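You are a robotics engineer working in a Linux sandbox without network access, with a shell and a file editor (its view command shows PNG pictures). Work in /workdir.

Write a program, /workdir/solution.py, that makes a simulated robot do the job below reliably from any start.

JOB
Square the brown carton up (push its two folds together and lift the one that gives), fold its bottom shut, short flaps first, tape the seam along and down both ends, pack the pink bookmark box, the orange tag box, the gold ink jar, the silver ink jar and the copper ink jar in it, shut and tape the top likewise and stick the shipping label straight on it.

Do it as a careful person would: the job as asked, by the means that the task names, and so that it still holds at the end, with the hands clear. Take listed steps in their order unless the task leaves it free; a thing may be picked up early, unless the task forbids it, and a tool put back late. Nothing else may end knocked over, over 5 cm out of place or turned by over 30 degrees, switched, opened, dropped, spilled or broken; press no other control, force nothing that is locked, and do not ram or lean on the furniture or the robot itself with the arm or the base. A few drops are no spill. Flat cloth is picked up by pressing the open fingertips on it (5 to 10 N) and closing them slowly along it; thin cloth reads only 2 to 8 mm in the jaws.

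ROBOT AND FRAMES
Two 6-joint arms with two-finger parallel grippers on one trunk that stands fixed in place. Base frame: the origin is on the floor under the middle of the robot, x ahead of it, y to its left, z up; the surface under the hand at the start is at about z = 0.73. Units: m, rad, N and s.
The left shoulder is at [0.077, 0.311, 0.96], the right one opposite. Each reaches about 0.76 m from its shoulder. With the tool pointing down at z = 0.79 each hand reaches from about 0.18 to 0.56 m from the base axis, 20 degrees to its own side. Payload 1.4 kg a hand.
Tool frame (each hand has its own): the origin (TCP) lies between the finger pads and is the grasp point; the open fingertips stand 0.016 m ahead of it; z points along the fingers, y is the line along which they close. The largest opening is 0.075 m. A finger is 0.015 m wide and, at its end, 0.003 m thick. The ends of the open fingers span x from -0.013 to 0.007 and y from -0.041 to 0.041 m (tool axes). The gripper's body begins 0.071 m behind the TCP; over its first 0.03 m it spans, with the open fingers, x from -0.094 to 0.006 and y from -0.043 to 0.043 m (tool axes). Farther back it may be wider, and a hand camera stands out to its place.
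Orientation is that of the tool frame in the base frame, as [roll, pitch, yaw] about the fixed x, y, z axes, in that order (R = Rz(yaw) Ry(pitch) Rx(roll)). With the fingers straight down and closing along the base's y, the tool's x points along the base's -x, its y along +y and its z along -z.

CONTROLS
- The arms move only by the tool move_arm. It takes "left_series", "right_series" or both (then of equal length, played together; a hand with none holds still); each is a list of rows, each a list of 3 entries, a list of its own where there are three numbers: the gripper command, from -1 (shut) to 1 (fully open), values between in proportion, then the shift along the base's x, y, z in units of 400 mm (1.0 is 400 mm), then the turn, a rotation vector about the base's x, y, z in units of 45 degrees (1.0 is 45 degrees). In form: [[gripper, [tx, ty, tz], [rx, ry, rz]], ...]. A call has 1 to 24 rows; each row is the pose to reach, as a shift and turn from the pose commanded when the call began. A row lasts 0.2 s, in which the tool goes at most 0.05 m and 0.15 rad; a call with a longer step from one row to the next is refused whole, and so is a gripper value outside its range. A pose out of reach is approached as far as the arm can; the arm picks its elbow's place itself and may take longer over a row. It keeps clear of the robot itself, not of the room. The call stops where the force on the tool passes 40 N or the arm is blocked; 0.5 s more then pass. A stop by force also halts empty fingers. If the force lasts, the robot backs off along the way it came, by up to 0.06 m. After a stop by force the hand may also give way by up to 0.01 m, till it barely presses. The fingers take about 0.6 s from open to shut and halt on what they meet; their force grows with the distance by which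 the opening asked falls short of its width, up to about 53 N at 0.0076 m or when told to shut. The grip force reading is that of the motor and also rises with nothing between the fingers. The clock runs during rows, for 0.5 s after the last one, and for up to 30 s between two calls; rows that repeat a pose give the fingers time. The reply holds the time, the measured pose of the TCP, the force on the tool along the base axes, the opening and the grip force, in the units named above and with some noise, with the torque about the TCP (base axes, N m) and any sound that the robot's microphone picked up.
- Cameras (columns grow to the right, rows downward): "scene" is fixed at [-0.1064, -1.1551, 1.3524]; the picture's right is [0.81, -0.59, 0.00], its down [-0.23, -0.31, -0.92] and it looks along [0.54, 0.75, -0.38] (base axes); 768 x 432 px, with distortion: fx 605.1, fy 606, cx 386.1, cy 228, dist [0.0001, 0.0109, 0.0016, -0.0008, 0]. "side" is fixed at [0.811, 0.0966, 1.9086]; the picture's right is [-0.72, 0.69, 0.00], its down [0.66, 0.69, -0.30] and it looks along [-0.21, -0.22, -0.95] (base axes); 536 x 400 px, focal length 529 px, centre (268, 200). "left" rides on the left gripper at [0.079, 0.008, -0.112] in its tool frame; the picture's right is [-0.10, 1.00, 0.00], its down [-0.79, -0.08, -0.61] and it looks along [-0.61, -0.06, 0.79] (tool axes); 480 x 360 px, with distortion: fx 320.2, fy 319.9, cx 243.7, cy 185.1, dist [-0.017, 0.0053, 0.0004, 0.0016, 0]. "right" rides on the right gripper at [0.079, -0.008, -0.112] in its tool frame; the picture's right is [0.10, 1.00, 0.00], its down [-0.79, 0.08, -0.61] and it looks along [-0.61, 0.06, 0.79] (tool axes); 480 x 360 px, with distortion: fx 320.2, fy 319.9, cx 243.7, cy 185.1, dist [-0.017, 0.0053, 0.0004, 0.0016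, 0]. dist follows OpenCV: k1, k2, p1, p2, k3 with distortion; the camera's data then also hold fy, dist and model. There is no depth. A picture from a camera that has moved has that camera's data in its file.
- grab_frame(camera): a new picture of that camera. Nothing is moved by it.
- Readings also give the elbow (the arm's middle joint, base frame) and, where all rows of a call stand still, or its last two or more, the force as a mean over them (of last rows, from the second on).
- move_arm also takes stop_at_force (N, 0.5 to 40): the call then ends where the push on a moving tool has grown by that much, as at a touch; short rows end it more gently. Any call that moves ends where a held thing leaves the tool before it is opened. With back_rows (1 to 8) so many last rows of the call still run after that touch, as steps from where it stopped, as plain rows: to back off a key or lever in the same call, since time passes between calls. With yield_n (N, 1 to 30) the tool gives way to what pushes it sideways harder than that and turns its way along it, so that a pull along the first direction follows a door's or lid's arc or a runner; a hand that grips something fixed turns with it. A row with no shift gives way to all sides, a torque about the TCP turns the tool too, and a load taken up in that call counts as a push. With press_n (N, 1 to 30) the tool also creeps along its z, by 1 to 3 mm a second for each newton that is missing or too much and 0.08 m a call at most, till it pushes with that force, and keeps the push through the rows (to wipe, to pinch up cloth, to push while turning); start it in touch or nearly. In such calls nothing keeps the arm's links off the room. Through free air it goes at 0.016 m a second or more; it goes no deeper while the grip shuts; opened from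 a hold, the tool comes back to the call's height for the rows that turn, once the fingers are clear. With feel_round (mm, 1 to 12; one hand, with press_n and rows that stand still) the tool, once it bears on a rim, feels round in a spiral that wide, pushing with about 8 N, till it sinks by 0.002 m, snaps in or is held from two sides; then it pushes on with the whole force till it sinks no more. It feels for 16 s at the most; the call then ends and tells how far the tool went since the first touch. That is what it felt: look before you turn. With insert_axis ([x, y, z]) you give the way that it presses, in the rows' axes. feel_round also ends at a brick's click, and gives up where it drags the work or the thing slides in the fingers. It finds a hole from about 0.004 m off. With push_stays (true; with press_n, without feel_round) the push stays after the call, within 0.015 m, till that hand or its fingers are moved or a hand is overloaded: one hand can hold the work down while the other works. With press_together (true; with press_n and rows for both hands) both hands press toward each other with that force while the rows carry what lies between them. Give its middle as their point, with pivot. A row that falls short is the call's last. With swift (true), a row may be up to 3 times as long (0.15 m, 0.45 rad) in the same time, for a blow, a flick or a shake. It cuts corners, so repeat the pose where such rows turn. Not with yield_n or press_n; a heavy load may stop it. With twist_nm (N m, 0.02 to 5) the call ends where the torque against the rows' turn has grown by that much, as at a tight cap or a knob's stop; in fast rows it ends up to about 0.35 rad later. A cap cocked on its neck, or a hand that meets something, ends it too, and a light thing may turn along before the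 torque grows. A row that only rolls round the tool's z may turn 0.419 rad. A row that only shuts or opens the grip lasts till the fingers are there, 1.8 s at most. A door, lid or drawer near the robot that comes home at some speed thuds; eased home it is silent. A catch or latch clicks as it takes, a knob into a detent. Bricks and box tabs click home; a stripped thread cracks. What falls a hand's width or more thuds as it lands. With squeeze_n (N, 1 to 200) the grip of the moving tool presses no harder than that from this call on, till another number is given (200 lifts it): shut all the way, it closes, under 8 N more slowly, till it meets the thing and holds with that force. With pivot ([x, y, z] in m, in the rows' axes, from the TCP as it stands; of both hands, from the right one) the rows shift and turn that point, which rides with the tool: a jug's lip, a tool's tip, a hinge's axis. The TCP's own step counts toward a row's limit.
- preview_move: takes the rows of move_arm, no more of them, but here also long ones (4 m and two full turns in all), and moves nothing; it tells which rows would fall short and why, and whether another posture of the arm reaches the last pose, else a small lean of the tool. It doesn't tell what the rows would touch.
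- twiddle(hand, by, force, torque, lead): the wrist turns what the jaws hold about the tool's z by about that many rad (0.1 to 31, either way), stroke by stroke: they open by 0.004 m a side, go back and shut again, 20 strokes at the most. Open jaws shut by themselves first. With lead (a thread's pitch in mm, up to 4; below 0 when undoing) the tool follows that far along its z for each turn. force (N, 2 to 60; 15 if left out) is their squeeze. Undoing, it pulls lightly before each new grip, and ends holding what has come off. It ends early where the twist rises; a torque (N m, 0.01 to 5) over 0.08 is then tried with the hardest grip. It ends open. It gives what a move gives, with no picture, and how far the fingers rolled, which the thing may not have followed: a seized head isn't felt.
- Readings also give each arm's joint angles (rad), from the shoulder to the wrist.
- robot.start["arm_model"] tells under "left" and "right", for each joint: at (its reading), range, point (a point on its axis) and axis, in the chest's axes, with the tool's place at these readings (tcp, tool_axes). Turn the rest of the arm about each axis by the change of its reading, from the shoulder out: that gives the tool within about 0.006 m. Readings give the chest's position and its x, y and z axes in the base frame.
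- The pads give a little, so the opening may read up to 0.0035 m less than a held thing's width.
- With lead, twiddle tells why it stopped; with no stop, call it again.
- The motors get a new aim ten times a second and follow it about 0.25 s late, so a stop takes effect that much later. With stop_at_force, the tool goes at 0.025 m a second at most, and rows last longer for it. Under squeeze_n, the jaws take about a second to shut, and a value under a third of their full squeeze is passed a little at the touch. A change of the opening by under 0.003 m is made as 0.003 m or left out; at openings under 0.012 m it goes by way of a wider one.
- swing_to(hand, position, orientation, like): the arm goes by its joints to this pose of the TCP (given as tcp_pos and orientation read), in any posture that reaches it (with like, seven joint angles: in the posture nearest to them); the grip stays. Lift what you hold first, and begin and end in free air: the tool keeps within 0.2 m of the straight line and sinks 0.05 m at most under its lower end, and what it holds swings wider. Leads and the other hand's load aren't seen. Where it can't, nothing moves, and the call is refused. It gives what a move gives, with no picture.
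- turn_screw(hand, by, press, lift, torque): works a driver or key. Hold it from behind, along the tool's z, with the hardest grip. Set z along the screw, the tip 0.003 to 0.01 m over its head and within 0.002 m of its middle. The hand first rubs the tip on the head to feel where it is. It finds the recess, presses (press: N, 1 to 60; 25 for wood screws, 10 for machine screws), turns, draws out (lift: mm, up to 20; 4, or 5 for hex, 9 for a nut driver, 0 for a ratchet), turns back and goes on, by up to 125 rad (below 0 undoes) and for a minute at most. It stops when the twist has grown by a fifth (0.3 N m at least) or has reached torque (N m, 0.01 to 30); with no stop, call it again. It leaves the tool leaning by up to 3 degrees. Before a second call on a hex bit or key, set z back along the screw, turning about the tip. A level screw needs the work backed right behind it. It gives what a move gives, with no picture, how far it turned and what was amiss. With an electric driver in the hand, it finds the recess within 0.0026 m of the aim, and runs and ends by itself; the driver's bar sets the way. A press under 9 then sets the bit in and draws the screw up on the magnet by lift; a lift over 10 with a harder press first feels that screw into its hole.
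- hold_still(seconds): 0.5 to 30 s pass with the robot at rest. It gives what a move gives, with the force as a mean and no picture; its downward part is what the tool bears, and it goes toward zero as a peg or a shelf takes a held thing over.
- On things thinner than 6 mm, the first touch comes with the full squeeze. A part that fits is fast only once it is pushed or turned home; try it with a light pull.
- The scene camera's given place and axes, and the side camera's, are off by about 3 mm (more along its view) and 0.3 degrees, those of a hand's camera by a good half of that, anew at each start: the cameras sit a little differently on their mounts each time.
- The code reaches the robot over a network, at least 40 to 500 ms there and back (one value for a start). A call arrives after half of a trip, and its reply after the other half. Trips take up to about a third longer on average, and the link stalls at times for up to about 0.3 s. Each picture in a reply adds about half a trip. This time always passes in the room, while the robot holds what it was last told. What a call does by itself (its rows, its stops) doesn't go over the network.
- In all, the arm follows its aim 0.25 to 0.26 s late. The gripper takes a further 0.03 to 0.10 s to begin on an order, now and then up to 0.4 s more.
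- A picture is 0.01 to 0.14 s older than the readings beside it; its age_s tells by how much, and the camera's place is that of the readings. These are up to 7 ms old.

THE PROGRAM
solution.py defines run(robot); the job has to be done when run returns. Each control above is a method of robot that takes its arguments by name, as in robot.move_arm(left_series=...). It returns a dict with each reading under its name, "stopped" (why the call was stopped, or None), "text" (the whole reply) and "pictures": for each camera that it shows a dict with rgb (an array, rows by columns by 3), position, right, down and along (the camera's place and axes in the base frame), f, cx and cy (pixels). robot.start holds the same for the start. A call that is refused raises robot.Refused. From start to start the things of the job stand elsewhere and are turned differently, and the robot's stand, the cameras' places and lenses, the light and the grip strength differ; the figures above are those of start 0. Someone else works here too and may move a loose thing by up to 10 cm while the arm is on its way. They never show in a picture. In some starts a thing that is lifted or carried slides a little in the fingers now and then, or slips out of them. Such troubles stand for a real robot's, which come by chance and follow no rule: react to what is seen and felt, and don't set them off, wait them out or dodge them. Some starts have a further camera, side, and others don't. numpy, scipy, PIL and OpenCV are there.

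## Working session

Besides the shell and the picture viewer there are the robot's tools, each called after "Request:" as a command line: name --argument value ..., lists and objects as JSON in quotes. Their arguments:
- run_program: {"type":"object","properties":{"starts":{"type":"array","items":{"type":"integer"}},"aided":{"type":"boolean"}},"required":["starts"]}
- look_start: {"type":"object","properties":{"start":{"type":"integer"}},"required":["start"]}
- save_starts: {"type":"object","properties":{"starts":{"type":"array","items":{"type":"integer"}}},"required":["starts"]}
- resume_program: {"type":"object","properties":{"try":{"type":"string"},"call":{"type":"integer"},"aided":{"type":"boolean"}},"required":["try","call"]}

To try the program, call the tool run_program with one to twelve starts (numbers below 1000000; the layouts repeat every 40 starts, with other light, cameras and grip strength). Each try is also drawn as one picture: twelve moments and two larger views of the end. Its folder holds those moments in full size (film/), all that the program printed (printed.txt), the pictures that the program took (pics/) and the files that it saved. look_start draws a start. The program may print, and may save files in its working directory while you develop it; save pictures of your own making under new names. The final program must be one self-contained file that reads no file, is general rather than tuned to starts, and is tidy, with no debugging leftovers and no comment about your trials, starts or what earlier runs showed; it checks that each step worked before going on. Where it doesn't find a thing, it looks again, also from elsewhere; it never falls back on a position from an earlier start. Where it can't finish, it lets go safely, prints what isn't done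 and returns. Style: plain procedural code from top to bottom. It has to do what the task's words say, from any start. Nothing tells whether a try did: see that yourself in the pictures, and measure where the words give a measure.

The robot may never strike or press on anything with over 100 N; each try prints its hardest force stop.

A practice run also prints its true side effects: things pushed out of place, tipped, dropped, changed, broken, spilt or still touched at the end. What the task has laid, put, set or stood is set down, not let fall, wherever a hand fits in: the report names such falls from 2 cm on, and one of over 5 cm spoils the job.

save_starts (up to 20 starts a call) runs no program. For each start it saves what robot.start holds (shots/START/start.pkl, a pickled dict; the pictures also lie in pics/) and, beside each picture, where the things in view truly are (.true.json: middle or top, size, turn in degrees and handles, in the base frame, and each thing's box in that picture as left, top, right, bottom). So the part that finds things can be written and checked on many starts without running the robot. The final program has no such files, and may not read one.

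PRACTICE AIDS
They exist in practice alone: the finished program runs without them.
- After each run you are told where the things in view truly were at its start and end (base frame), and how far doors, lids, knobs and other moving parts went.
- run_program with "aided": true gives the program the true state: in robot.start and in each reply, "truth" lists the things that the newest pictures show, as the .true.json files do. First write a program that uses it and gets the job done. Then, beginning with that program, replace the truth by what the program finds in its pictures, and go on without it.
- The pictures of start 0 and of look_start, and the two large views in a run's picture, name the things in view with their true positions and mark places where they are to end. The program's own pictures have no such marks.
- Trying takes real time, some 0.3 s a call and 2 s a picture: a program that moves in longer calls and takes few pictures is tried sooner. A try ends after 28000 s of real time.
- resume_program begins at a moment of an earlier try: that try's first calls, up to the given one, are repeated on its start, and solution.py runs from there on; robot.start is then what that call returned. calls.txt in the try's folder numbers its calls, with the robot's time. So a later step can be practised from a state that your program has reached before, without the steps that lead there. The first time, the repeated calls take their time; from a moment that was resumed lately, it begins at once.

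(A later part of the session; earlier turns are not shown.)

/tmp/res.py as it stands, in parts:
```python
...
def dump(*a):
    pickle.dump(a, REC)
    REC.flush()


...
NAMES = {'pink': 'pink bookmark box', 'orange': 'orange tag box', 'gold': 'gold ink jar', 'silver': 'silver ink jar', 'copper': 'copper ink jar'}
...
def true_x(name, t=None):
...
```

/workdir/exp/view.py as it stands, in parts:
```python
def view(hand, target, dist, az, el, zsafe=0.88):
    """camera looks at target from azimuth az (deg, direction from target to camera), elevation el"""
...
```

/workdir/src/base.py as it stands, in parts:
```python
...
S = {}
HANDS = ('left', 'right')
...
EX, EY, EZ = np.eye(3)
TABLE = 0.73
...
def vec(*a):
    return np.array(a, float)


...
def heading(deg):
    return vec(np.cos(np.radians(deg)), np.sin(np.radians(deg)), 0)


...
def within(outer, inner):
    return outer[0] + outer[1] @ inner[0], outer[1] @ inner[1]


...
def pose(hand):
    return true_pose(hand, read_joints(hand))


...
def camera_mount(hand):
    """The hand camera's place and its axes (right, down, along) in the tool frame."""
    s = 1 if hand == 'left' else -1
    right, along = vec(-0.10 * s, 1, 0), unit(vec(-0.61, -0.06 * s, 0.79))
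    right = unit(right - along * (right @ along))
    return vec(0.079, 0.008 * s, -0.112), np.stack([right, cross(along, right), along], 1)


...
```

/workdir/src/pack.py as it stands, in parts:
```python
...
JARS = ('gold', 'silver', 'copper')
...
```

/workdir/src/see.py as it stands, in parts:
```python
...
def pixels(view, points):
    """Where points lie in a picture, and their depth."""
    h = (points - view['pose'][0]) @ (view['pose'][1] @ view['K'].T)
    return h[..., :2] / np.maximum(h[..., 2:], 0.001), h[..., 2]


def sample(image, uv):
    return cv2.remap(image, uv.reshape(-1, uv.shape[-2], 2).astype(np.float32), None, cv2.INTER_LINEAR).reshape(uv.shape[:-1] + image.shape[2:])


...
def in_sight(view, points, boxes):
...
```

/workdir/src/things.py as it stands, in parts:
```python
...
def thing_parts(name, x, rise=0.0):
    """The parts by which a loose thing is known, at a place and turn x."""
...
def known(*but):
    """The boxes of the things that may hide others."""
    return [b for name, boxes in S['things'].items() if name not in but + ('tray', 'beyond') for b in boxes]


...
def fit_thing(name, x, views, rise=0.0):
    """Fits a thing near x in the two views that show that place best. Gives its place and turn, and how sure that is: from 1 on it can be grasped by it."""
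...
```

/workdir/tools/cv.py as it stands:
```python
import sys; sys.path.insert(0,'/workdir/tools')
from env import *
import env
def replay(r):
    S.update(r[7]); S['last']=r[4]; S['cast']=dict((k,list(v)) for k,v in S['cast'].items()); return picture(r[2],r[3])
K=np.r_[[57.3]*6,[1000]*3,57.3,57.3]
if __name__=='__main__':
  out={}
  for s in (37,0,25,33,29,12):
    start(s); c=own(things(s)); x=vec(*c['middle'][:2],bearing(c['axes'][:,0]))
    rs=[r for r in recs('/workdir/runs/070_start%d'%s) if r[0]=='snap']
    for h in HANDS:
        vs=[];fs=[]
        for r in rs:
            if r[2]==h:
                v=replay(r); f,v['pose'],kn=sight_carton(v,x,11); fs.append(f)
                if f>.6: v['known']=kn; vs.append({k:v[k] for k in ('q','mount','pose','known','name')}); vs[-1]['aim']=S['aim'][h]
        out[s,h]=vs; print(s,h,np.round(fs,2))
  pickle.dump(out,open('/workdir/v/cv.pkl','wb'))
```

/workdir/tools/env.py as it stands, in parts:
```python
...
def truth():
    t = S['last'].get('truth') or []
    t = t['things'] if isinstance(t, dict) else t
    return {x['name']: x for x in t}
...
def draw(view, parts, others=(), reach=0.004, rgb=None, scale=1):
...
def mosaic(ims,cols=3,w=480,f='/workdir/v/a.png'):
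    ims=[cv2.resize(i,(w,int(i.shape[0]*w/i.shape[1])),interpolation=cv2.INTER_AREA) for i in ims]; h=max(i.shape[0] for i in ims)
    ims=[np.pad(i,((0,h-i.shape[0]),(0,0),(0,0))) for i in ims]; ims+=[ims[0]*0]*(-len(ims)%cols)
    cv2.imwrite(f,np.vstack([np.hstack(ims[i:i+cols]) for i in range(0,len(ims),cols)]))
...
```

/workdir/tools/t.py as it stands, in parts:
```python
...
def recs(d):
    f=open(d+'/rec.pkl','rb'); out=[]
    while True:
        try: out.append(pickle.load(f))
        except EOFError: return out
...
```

```bash
cd /workdir; for r in 255 256 262; do echo == $r; grep -v "^  #\|travel\|aim " runs/103_start$r/log.txt | sed -n '/STEP packing the silver/,$p' | cut -c1-150 | head -32; done
```

```text
== 255
STEP packing the silver ink jar 556 1169.9
  see #559 0 ['sc', 'le'] found 0.71 [ 437. -203.  783.] yaw 138 open 88 [90. 90. 90. 90.  1.  2.  1. -0.] ERR [-1. -3. -1.] rot [ 1. -1. -0.] open 0 
relay lsilver cost 0.0 [ 0.27 -0.06  0.  ]
  fit silver [0.454 0.088 0.   ] found 0.79 doubt 2.0 [('left', 999)] ERR 8 -4 0
pack silver cost 0.0 2.3
  fit silver [ 0.2716 -0.0576  0.    ] found 0.34 doubt 2.3 [('right', 1048)] ERR 2 -5 0
  fit silver [ 0.3664 -0.0694 -0.    ] found 0.26 doubt 3.4 [('right', 622)] ERR 96 -16 0
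  fit silver [ 0.3606 -0.0736  0.    ] found 0.24 doubt 2.8 [('right', 737)] ERR 91 -21 0
  fit silver [ 0.3892 -0.0664 -0.    ] found 0.30 doubt 4.3 [('right', 525)] ERR 119 -13 0
  fit silver [ 0.7276 -0.1824  0.    ] found 0.39 doubt 5.5 [('side', 228)] ERR 458 -129 0
  fit silver [ 0.6946  0.3588 -0.    ] found 0.16 doubt 7.9 [('side', 253)] ERR 425 412 0
  fit silver [0.6653 0.3699 0.    ] found 0.00 doubt 13.7 [('side', 263)] ERR 395 423 0
  fit silver [ 0.6946  0.3588 -0.    ] found 0.16 doubt 7.9 [('side', 253)] ERR 425 412 0
  fit silver [0.6653 0.3699 0.    ] found 0.00 doubt 13.7 [('side', 263)] ERR 395 423 0
  fit silver [ 0.5105  0.389  -0.    ] found 0.29 doubt 13.6 [('scene', 27)] ERR 241 442 0
  fit silver [ 0.4557 -0.1737 -0.    ] found 0.61 doubt 2.6 [('right', 872)] ERR 186 -121 0
  fit silver [ 0.6946  0.3588 -0.    ] found 0.16 doubt 7.9 [('side', 253)] ERR 425 412 0
  fit silver [0.6653 0.3699 0.    ] found 0.00 doubt 13.7 [('side', 263)] ERR 395 423 0
TROUBLE 589 the silver ink jar was moved
STEP packing the silver ink jar 597 1249.6
  see #600 0 ['sc', 'le'] found 0.72 [ 437. -202.  783.] yaw 138 open 88 [90. 90. 90. 90.  0.  2.  1. -1.] ERR [-0. -3. -0.] rot [ 1. -1. -0.] open 0 
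relay lsilver cost inf None
pack silver cost 83.5 25.2
TROUBLE 601 the silver ink jar is out of reach
STEP packing the silver ink jar 607 1268.4
  fit silver [ 0.2719 -0.055  -0.    ] found 0.79 doubt 4.0 [('side', 370)] ERR 2 -2 0
  fit silver [0.6807 0.3691 0.    ] found 0.03 doubt 14.4 [('side', 258)] ERR 411 422 0
  fit silver [ 0.7736  0.3858 -0.    ] found 0.21 doubt 5.7 [('side', 229)] ERR 504 439 0
  fit silver [ 0.2729 -0.0541 -0.    ] found 0.79 doubt 2.3 [('left', 975)] ERR 3 -1 0
  fit silver [0.6807 0.3691 0.    ] found 0.03 doubt 14.4 [('side', 258)] ERR 411 422 0
  fit silver [ 0.7736  0.3858 -0.    ] found 0.21 doubt 5.7 [('side', 229)] ERR 504 439 0
  see #615 0 ['sc', 'le'] found 0.73 [ 438. -201.  783.] yaw 139 open 88 [90. 90. 90. 90. -0.  3.  0. -1.] ERR [ 1. -2. -0.] rot [ 1. -1.  0.] open 1 
== 256
STEP packing the silver ink jar 609 1272.8
  see #612 0 ['sc', 'le'] found 0.77 [ 453. -212.  783.] yaw 142 open 89 [90. 90. 90. 90.  1.  2. -1.  2.] ERR [-4. -4.  0.] rot [0. 0. 0.] open 0 fla
relay lsilver cost 0.0 [ 0.37 -0.02  0.  ]
  fit silver [0.602  0.1463 0.    ] found 0.79 doubt 2.2 [('left', 842)] ERR 2 -7 0
pack silver cost 0.0 2.3
  fit silver [ 0.3774 -0.0193  0.    ] found 0.05 doubt 6.0 [('right', 1077)] ERR -47 30 0
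  fit silver [ 0.3383  0.0601 -0.    ] found 0.26 doubt 3.0 [('right', 820)] ERR -86 109 0
  fit silver [ 0.3383  0.0487 -0.    ] found 0.24 doubt 2.9 [('right', 948)] ERR -86 98 0
  fit silver [ 0.421  -0.0621  0.    ] found 0.21 doubt 3.0 [('right', 483)] ERR -3 -13 0
  fit silver [ 0.249  -0.5412 -0.    ] found 0.54 doubt 6.1 [('side', 152)] ERR -175 -492 0
  fit silver [ 0.3385 -0.0793 -0.    ] found 0.15 doubt 4.9 [('right', 774)] ERR -86 -30 0
  fit silver [0.5349 0.2199 0.    ] found 0.00 doubt 18.6 [('side', 396)] ERR 111 269 0
  fit silver [ 0.3385 -0.0793 -0.    ] found 0.15 doubt 4.9 [('right', 774)] ERR -86 -30 0
  fit silver [0.5349 0.2199 0.    ] found 0.00 doubt 18.6 [('side', 396)] ERR 111 269 0
  fit silver [0.51 0.4  0.  ] found 0.00 doubt 20.0 [('right', 0), ('side', 0)] ERR 86 449 0
  fit silver [0.5349 0.2199 0.    ] found 0.00 doubt 18.6 [('side', 396)] ERR 111 269 0
  fit silver [ 0.4199 -0.05    0.    ] found 0.82 doubt 1.8 [('left', 589), ('right', 484)] ERR -4 -1 0
  fit silver [0.51 0.4  0.  ] found 0.00 doubt 20.0 [('left', 0), ('right', 0)] ERR 86 449 0
TROUBLE 645 the silver ink jar was moved
STEP packing the silver ink jar 651 1367.3
  see #654 0 ['sc', 'le'] found 0.78 [ 454. -212.  783.] yaw 142 open 89 [90. 90. 90. 90.  1.  2. -2.  2.] ERR [-3. -3.  1.] rot [ 0. -0.  0.] open 0 
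relay lsilver cost 0.0 [ 0.37 -0.02  0.  ]
  fit silver [ 0.4238 -0.0454  0.    ] found 0.13 doubt 4.2 [('left', 331)] ERR -0 4 0
  fit silver [ 0.3679 -0.0915 -0.    ] found 0.37 doubt 5.0 [('left', 131)] ERR -56 -42 0
  fit silver [ 0.3823 -0.0723  0.    ] found 0.37 doubt 4.5 [('left', 167)] ERR -42 -23 0
  fit silver [ 0.4366  0.0275 -0.    ] found 0.35 doubt 5.1 [('left', 280)] ERR 13 76 0
  fit silver [0.6045 0.3303 0.    ] found 0.18 doubt 4.5 [('side', 383)] ERR 180 379 0
  fit silver [ 0.34    0.2702 -0.    ] found 0.00 doubt 19.8 [('side', 218)] ERR -84 319 0
  fit silver [0.5197 0.2797 0.    ] found 0.00 doubt 15.8 [('side', 405)] ERR 96 329 0
  fit silver [ 0.6044  0.3258 -0.    ] found 0.16 doubt 3.6 [('left', 995)] ERR 180 375 0
  fit silver [0.3386 0.2661 0.    ] found 0.03 doubt 8.2 [('side', 327), ('left', 274)] ERR -85 315 0
  fit silver [ 0.6057  0.2965 -0.    ] found 0.23 doubt 3.5 [('left', 990)] ERR 182 346 0
== 262
STEP packing the silver ink jar 523 1033.1
  see #526 0 ['sc', 'le'] found 0.79 [ 434. -206.  783.] yaw 137 open 90 [90. 90. 90. 90.  1.  1. -0.  1.] ERR [-4. -4.  0.] rot [ 0.  0. -0.] open 1 
relay lsilver cost 0.0 [ 0.27 -0.06  0.  ]
  fit silver [0.5071 0.1476 0.    ] found 0.79 doubt 2.0 [('left', 1039)] ERR 0 -4 0
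pack silver cost 0.0 2.3
  fit silver [ 0.2711 -0.0584 -0.    ] found 0.24 doubt 2.3 [('right', 1037)] ERR -2 -5 0
  fit silver [ 0.26   -0.0239 -0.    ] found 0.24 doubt 2.8 [('right', 742)] ERR -13 29 0
  fit silver [ 0.3585 -0.0787 -0.    ] found 0.24 doubt 3.0 [('right', 817)] ERR 86 -26 0
  fit silver [ 0.3135 -0.0153 -0.    ] found 0.25 doubt 4.5 [('right', 588)] ERR 40 38 0
  fit silver [ 0.7732  0.2773 -0.    ] found 0.24 doubt 4.7 [('side', 345)] ERR 500 330 0
  fit silver [ 0.7555  0.2908 -0.    ] found 0.26 doubt 4.6 [('side', 343)] ERR 482 344 0
  fit silver [0.4453 0.2697 0.    ] found 0.00 doubt 19.1 [('side', 317)] ERR 172 323 0
  fit silver [0.4453 0.2697 0.    ] found 0.00 doubt 19.1 [('side', 317)] ERR 172 323 0
  fit silver [ 0.7651  0.2883 -0.    ] found 0.18 doubt 3.4 [('left', 715)] ERR 492 341 0
  fit silver [0.7897 0.4086 0.    ] found 0.18 doubt 6.0 [('side', 314)] ERR 517 462 0
  fit silver [ 0.4567 -0.1843  0.    ] found 0.45 doubt 2.6 [('right', 879)] ERR 184 -131 0
  fit silver [0.4453 0.2697 0.    ] found 0.00 doubt 19.1 [('side', 317)] ERR 172 323 0
  fit silver [ 0.7651  0.2883 -0.    ] found 0.18 doubt 3.4 [('left', 715)] ERR 492 341 0
  fit silver [ 0.4592 -0.1831  0.    ] found 0.49 doubt 1.8 [('right', 983), ('right', 869)] ERR 186 -130 0
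  fit silver [ 0.4745 -0.1953 -0.    ] found 0.54 doubt 1.8 [('right', 997), ('right', 858)] ERR 201 -142 0
  fit silver [ 0.4899 -0.2055 -0.    ] found 0.38 doubt 1.8 [('right', 993), ('right', 833)] ERR 217 -152 0
  fit silver [ 0.4592 -0.1831  0.    ] found 0.49 doubt 1.8 [('right', 983), ('right', 869)] ERR 186 -130 0
  fit silver [ 0.4745 -0.1953 -0.    ] found 0.54 doubt 1.8 [('right', 997), ('right', 858)] ERR 201 -142 0
  fit silver [ 0.4899 -0.2055 -0.    ] found 0.38 doubt 1.8 [('right', 993), ('right', 833)] ERR 217 -152 0
  fit silver [ 0.4608 -0.1828  0.    ] found 0.50 doubt 1.8 [('right', 983), ('right', 910)] ERR 188 -130 0
  fit silver [ 0.4745 -0.1953 -0.    ] found 0.54 doubt 1.8 [('right', 997), ('right', 858)] ERR 201 -142 0
  fit silver [ 0.4899 -0.2055 -0.    ] found 0.38 doubt 1.8 [('right', 993), ('right', 833)] ERR 217 -152 0
  fit silver [ 0.4613 -0.1805  0.    ] found 0.50 doubt 1.8 [('right', 1023), ('right', 983)] ERR 188 -128 0
  fit silver [ 0.4745 -0.1976  0.    ] found 0.34 doubt 1.9 [('right', 1024), ('right', 997)] ERR 201 -145 0
  fit silver [ 0.4926 -0.2061  0.    ] found 0.32 doubt 1.9 [('right', 1018), ('right', 993)] ERR 220 -153 0
  fit silver [ 0.4606 -0.181   0.    ] found 0.54 doubt 1.8 [('right', 1023), ('right', 1005)] ERR 188 -128 0
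  fit silver [ 0.4742 -0.1972  0.    ] found 0.31 doubt 1.8 [('right', 1024), ('right', 1020)] ERR 201 -144 0
```

```bash
cd /workdir/tools && cat > jv.py <<'E'
from cv import *
# jv.py name RUN:n ... hand views (first at or after n), cropped round the true thing, with the fit drawn
name=sys.argv[1]; ims=[]
for a in sys.argv[2:]:
    run,n=a.split(':'); cam=None
    if n[-1] in 'lr': cam={'l':'left','r':'right'}[n[-1]]; n=n[:-1]
    for r in recs('/workdir/runs/'+run):
        if r[0]=='snap' and r[1]>=int(n) and r[2] in ([cam] if cam else HANDS):
            v=replay(r); S['last']=dict(r[4]); x=true_x(name,truth())
            if x is None: continue
            y,s=fit_thing(name,x*vec(1,1,name not in JARS),[v]); print(r[1],r[2])
            ims.append(draw(v,thing_parts(name,y),known(name),scale=2)); break
mosaic(ims,3,520)
E
python3 jv.py silver 103_start255:575r 103_start262:540r 103_start256:655l 103_start262:528l 103_start256:625r 103_start256:665l
```

```text
  fit silver [ 0.272 -0.057  0.   ] found 0.34 doubt 2.3 [('right', 967)] 
582 right
  fit silver [ 0.271 -0.058 -0.   ] found 0.24 doubt 2.3 [('right', 949)] 
548 right
  fit silver [ 0.424 -0.045  0.   ] found 0.13 doubt 4.2 [('left', 349)] 
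659 left
  fit silver [0.507 0.148 0.   ] found 0.79 doubt 2.0 [('left', 1042)] 
532 left
  fit silver [ 0.42  -0.051 -0.   ] found 0.75 doubt 2.6 [('right', 462)] 
635 right
  fit silver [ 0.424 -0.049  0.   ] found 0.00 doubt 20.0 [('left', 0)] 
668 left
```

View /workdir/v/a.png

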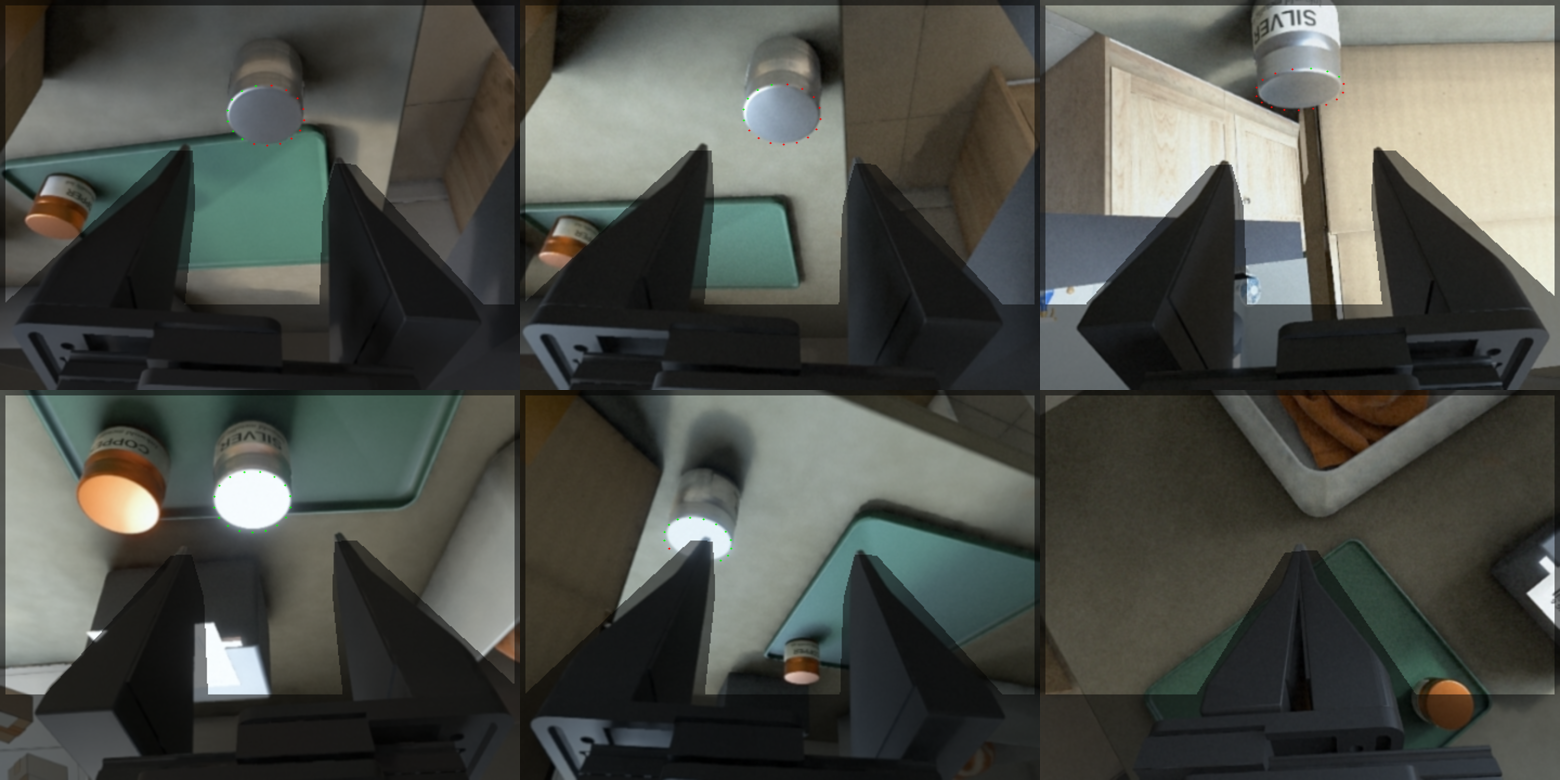

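```bash
cd /workdir/tools && cat je.py; cat > jd.py <<'E'
from cv import *
import glob
# builds v/jars.pkl: hand views in which a jar stands on the table or tray
out=[]
for run in sorted(glob.glob('/workdir/runs/09[58]_*')+glob.glob('/workdir/runs/1*')):
    n=0
    for r in recs(run):
        if r[0]=='snap' and r[2] in HANDS and r[7]['fault'][r[2]].any() and r[7].get('cast',{}).get(r[2]) and 'carton' in r[7]['things'] or r[0]=='snap' and r[2] in HANDS and len(r[7].get('cast',{}).get(r[2],[]))>7:
            S.update(r[7]); S['last']=dict(r[4]); t=truth(); got={}
            for name in JARS:
                x=t.get(NAMES[name])
                if x and x['centre'][2]<.757:
                    p=vec(*x['centre'])+.02*EZ; place,axes=within(pose(r[2]),camera_mount(r[2])); a,b,c=(p-place)@axes; d=p-place
                    if c>.05 and abs(a)<.68*c and -.5*c<b<.25*c and 320*d[2]**2/np.linalg.norm(d)**3>300: got[name]=vec(*x['centre'][:2],0)
            if got: out.append((run.split('/')[-1],r,got)); n+=1
    print(run.split('/')[-1],n,end='; ')
pickle.dump(out,open('/workdir/v/jars.pkl','wb')); print(len(out))
E
python3 jd.py; ls -la ../v/jars.pkl
```

```text
"""evaluates the jar finder on collected hand views"""
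from cv import *
import sys, os
env.log=log=quiet; env.__dict__["log"]=quiet
name=sys.argv[1]; env.PA=eval(os.environ.get('PA','(.2,.08,.22,.12,0,.4,121)')); exec(os.environ.get('PATCH',''),env.__dict__)
D=pickle.load(open('/workdir/v/jd.pkl','rb'))
rng=np.random.default_rng(0); rows=[]
for i,(d,w,r) in enumerate(D):
    S.update(r[7]); S['last']=dict(r[4]); T=truth()
    if NAMES[name] not in T or T[NAMES[name]]['centre'][2]>.757: continue
    v=replay(r); t=vec(*T[NAMES[name]]['centre'][:2],0); S['things']=dict(S['things']); S['things'].pop(name,None)
    S['things'].setdefault('tray',[box([5,5,5],np.eye(3),[.1,.1,.1])])
    P=vec(*t[:2],.774)+0.018*np.array([heading(a) for a in range(0,360,30)])
    if in_sight(v,P,known(name)).mean()<.9: continue
    x,s=fit_thing(name,t+np.r_[rng.normal(0,.003,2),0],[v])
    y,s2=locate(name,[v],t+np.r_[rng.normal(0,.02,2),0],(.12,.12))
    # a false find: with the jar's place barred
    S['things']['bar']=[box(vec(*t[:2],.76),np.eye(3),[.025,.025,.03])]
    z,s3=locate(name,[v],t,(.2,.2))
    rows.append((i,w,s,1000*np.linalg.norm((x-t)[:2]),s2,1000*np.linalg.norm((y-t)[:2]),s3,1000*np.linalg.norm((z-t)[:2]),1000*np.linalg.norm((y-x)[:2])))
R=np.array(rows)
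print('n',len(R),'fit>=1: %d  median s %.2f, q10 %.2f, err med %.1f max %.1f'%((R[:,2]>=1).sum(),np.median(R[:,2]),np.quantile(R[:,2],.1),np.median(R[:,3]),R[:,3].max()))
print('locate right %d (sure %d), wrong & sure %d; false finds sure %d max %.2f'%((R[:,8]<4).sum(),((R[:,8]<4)&(R[:,4]>=1)).sum(),((R[:,8]>=4)&(R[:,4]>=1)).sum(),((R[:,6]>=1)&(R[:,7]>25)).sum(),R[R[:,7]>25,6].max()))
if os.environ.get('V'):
  for q in R:
    if q[2]<1.2 or q[8]>4 or q[4]<1 or q[6]>=.995: print(D[int(q[0])][0],np.round(q,2))
095_start111 2; 095_start123 5; 095_start130 1; 095_start141 11; 098_start200 14; 098_start201 2; 098_start202 2; 098_start204 8; 098_start205 1; 098_start206 3; 098_start207 3; 098_start209 9; 098_start211 5; 098_start212 2; 098_start213 1; 098_start214 9; 100_start201 0; 101_start201 0; 102_start141 1; 102_start202 2; 102_start204 2; 102_start205 1; 102_start206 3; 102_start207 2; 102_start211 3; 102_start223 2; 102_start226 3; 102_start230 2; 102_start231 2; 102_start234 3; 103_start255 22; 103_start256 27; 103_start257 14; 103_start258 7; 103_start259 2; 103_start260 1; 103_start261 7; 103_start262 20; 103_start264 10; 103_start265 1; 103_start267 8; 103_start268 17; 240
-rw-r--r-- 1 agent agent 127569813 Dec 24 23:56 ../v/jars.pkl
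```

```bash
cd /workdir/tools && cat > jm.py <<'E'
from cv import *
D=pickle.load(open('/workdir/v/jars.pkl','rb')); ims=[]; name=sys.argv[1]
for run,r,got in D:
    if name in got:
        v=replay(r); P=got[name]+.774*EZ+0.018*np.array([heading(a) for a in range(0,360,30)])
        if in_sight(v,P,known(name)).mean()<.8: continue
        uv,d=pixels(v,(got[name]+.765*EZ)[None]); s=int(.1*320/d[0])
        im=cv2.resize(cv2.getRectSubPix(r[3]['rgb'][...,::-1].copy(),(s,s),tuple(uv[0].tolist())),(96,96),interpolation=cv2.INTER_AREA)
        cv2.putText(im,str(len(ims)),(1,10),0,.35,(0,0,255)); ims.append(im)
print(len(ims)); mosaic(ims[-128:],16,96)
E
python3 jm.py silver
```

```text
157
```

View /workdir/v/a.png

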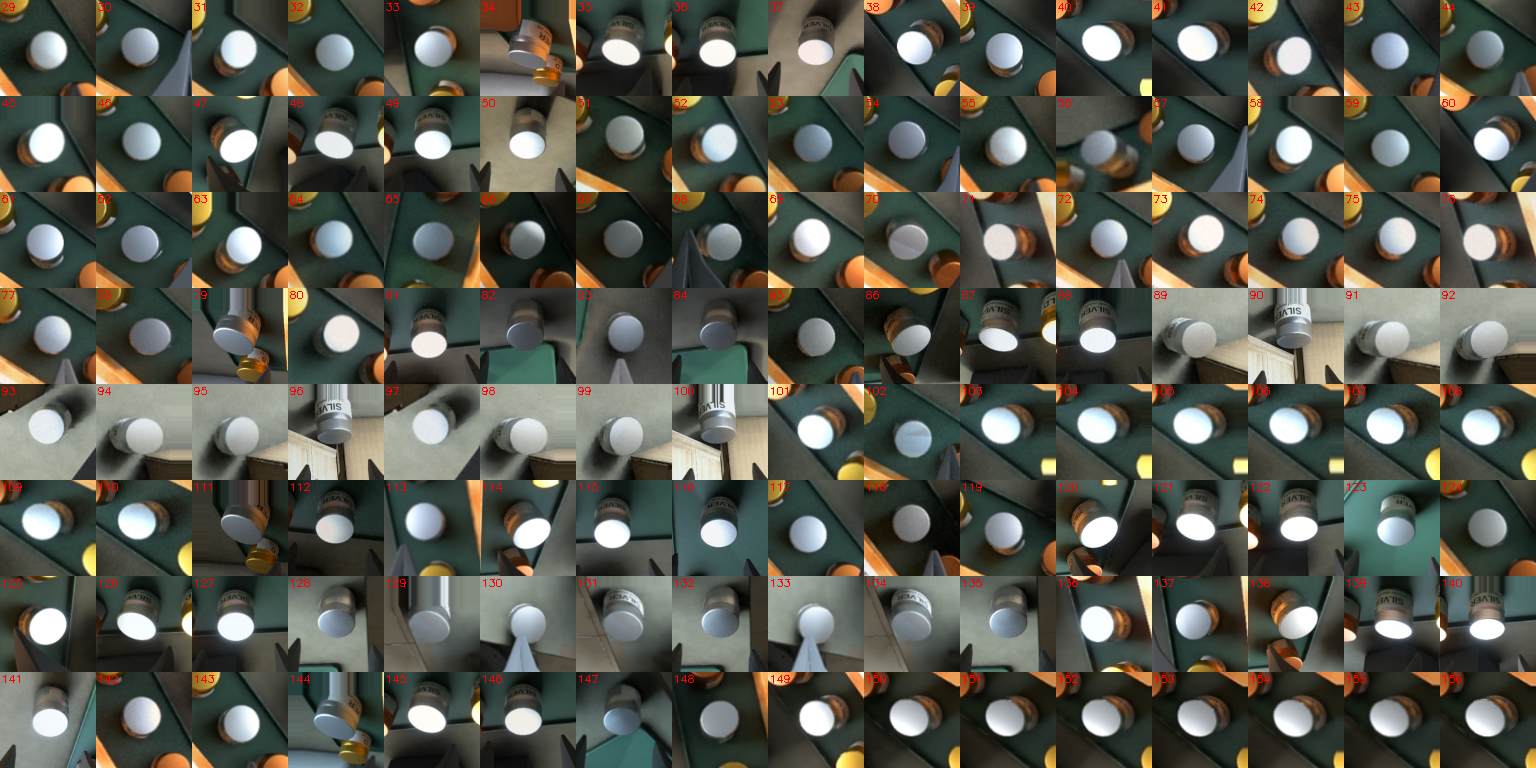

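```bash
cd /workdir/tools && cat > jc.py <<'E'
from cv import *
import os
D=pickle.load(open('/workdir/v/jars.pkl','rb'))
STEP=0.0015
def rings(view, middle, extent):
    grid = np.stack(np.broadcast_arrays(*np.ix_(*[middle[i] + np.arange(-extent[i], extent[i], STEP) for i in (0, 1)]), TABLE + 0.0425), -1)
    uv = pixels(view, grid)[0]
    look = sample(view['look'], uv)
    free = cv2.erode(sample(view['free'], uv), np.ones((3, 3)))
    dx, dy = np.gradient(look, axis=(0, 1))
    z = ((dx + 1j * dy) ** 2).sum(-1)
    z = z / (np.abs(z) + (float(os.environ.get('A', .02)) * look[..., 0] + 0.7) ** 2) * free
    at = np.arange(-15, 16)[:, None] + 1j * np.arange(-15, 16)
    ring = np.exp(-((np.abs(at) * STEP - 0.0187) / 0.0015) ** 2)
    ring = ring / ring.sum() * np.exp(2j * np.angle(at))
    return grid, cv2.filter2D(z.real, -1, ring.real) + cv2.filter2D(z.imag, -1, ring.imag), uv
rows=[]
for i,(run,r,got) in enumerate(D):
    v=replay(r); S['last']=dict(r[4]); T=truth()
    grid,sc,uv=rings(v,vec(.5,-.1),(.32,.5))
    *cast,tan=np.median(S['cast'].get(v['name']),0)
    hu=sample(v['hues'],uv)-cast
    far=np.ones(sc.shape,bool)
    for name in JARS:
        if NAMES[name] in T:
            c=vec(*T[NAMES[name]]['centre']); d=c+.02*EZ-v['pose'][0]; c2=v['pose'][0]+d*(.7725-v['pose'][0][2])/d[2]
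            far&=np.linalg.norm((grid-c2)[...,:2],axis=-1)>.03
    for name,t in got.items():
        P=t+.774*EZ+0.018*np.array([heading(a) for a in range(0,360,30)])
        if in_sight(v,P,known(name)).mean()<.8: continue
        near=np.linalg.norm((grid-t)[...,:2],axis=-1)<.018
        j=np.unravel_index(np.where(near,sc,-1).argmax(),sc.shape)
        disc=np.linalg.norm(grid-grid[j],axis=-1)<.014
        rows.append((i,JARS.index(name),sc[j],sc[far].max(),1000*np.linalg.norm((grid[j]-t)[:2]),*hu[disc].mean(0),sample(v['look'],uv)[...,0][disc].mean(),sample(v['glare'],uv)[disc].mean(),v['pose'][1][2,2]))
R=np.array(rows); np.save('/workdir/v/jc.npy',R)
for k,name in enumerate(JARS):
    Q=R[R[:,1]==k]; print(name,len(Q),'score q',np.quantile(Q[:,2],[0,.02,.05,.1,.5]).round(2),'false q',np.quantile(Q[:,3],[.5,.9,.98,1]).round(2),'err',np.quantile(Q[:,4],[.5,.9,1]).round(1))
    print('   a',np.quantile(Q[:,5],[0,.05,.5,.95,1]).round(2),'b',np.quantile(Q[:,6],[0,.05,.5,.95,1]).round(2))
    for q in Q[Q[:,2]<.55]: print('     ',D[int(q[0])][0],D[int(q[0])][1][1],q[2:].round(2))
E
time python3 jc.py
```

```text
gold 76 score q [0.7  0.8  0.82 0.84 0.96] false q [0.44 0.51 0.6  0.65] err [ 5.   8.  16.2]
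   a [0.01 0.03 0.23 0.32 0.34] b [-0.06  0.03  0.8   0.94  0.98]
silver 157 score q [0.58 0.67 0.72 0.79 0.95] false q [0.44 0.56 0.6  0.67] err [ 4.6  7.6 14.9]
   a [-0.14 -0.09 -0.01  0.04  0.08] b [-0.21 -0.17 -0.09 -0.04 -0.02]
copper 115 score q [0.66 0.72 0.77 0.91 0.97] false q [0.44 0.54 0.62 0.67] err [ 4.7  7.9 16.2]
   a [0.04 0.07 0.44 0.6  0.64] b [-0.04  0.08  0.47  0.64  0.68]
real	0m32.434s
user	0m33.449s
sys	0m2.105s
```

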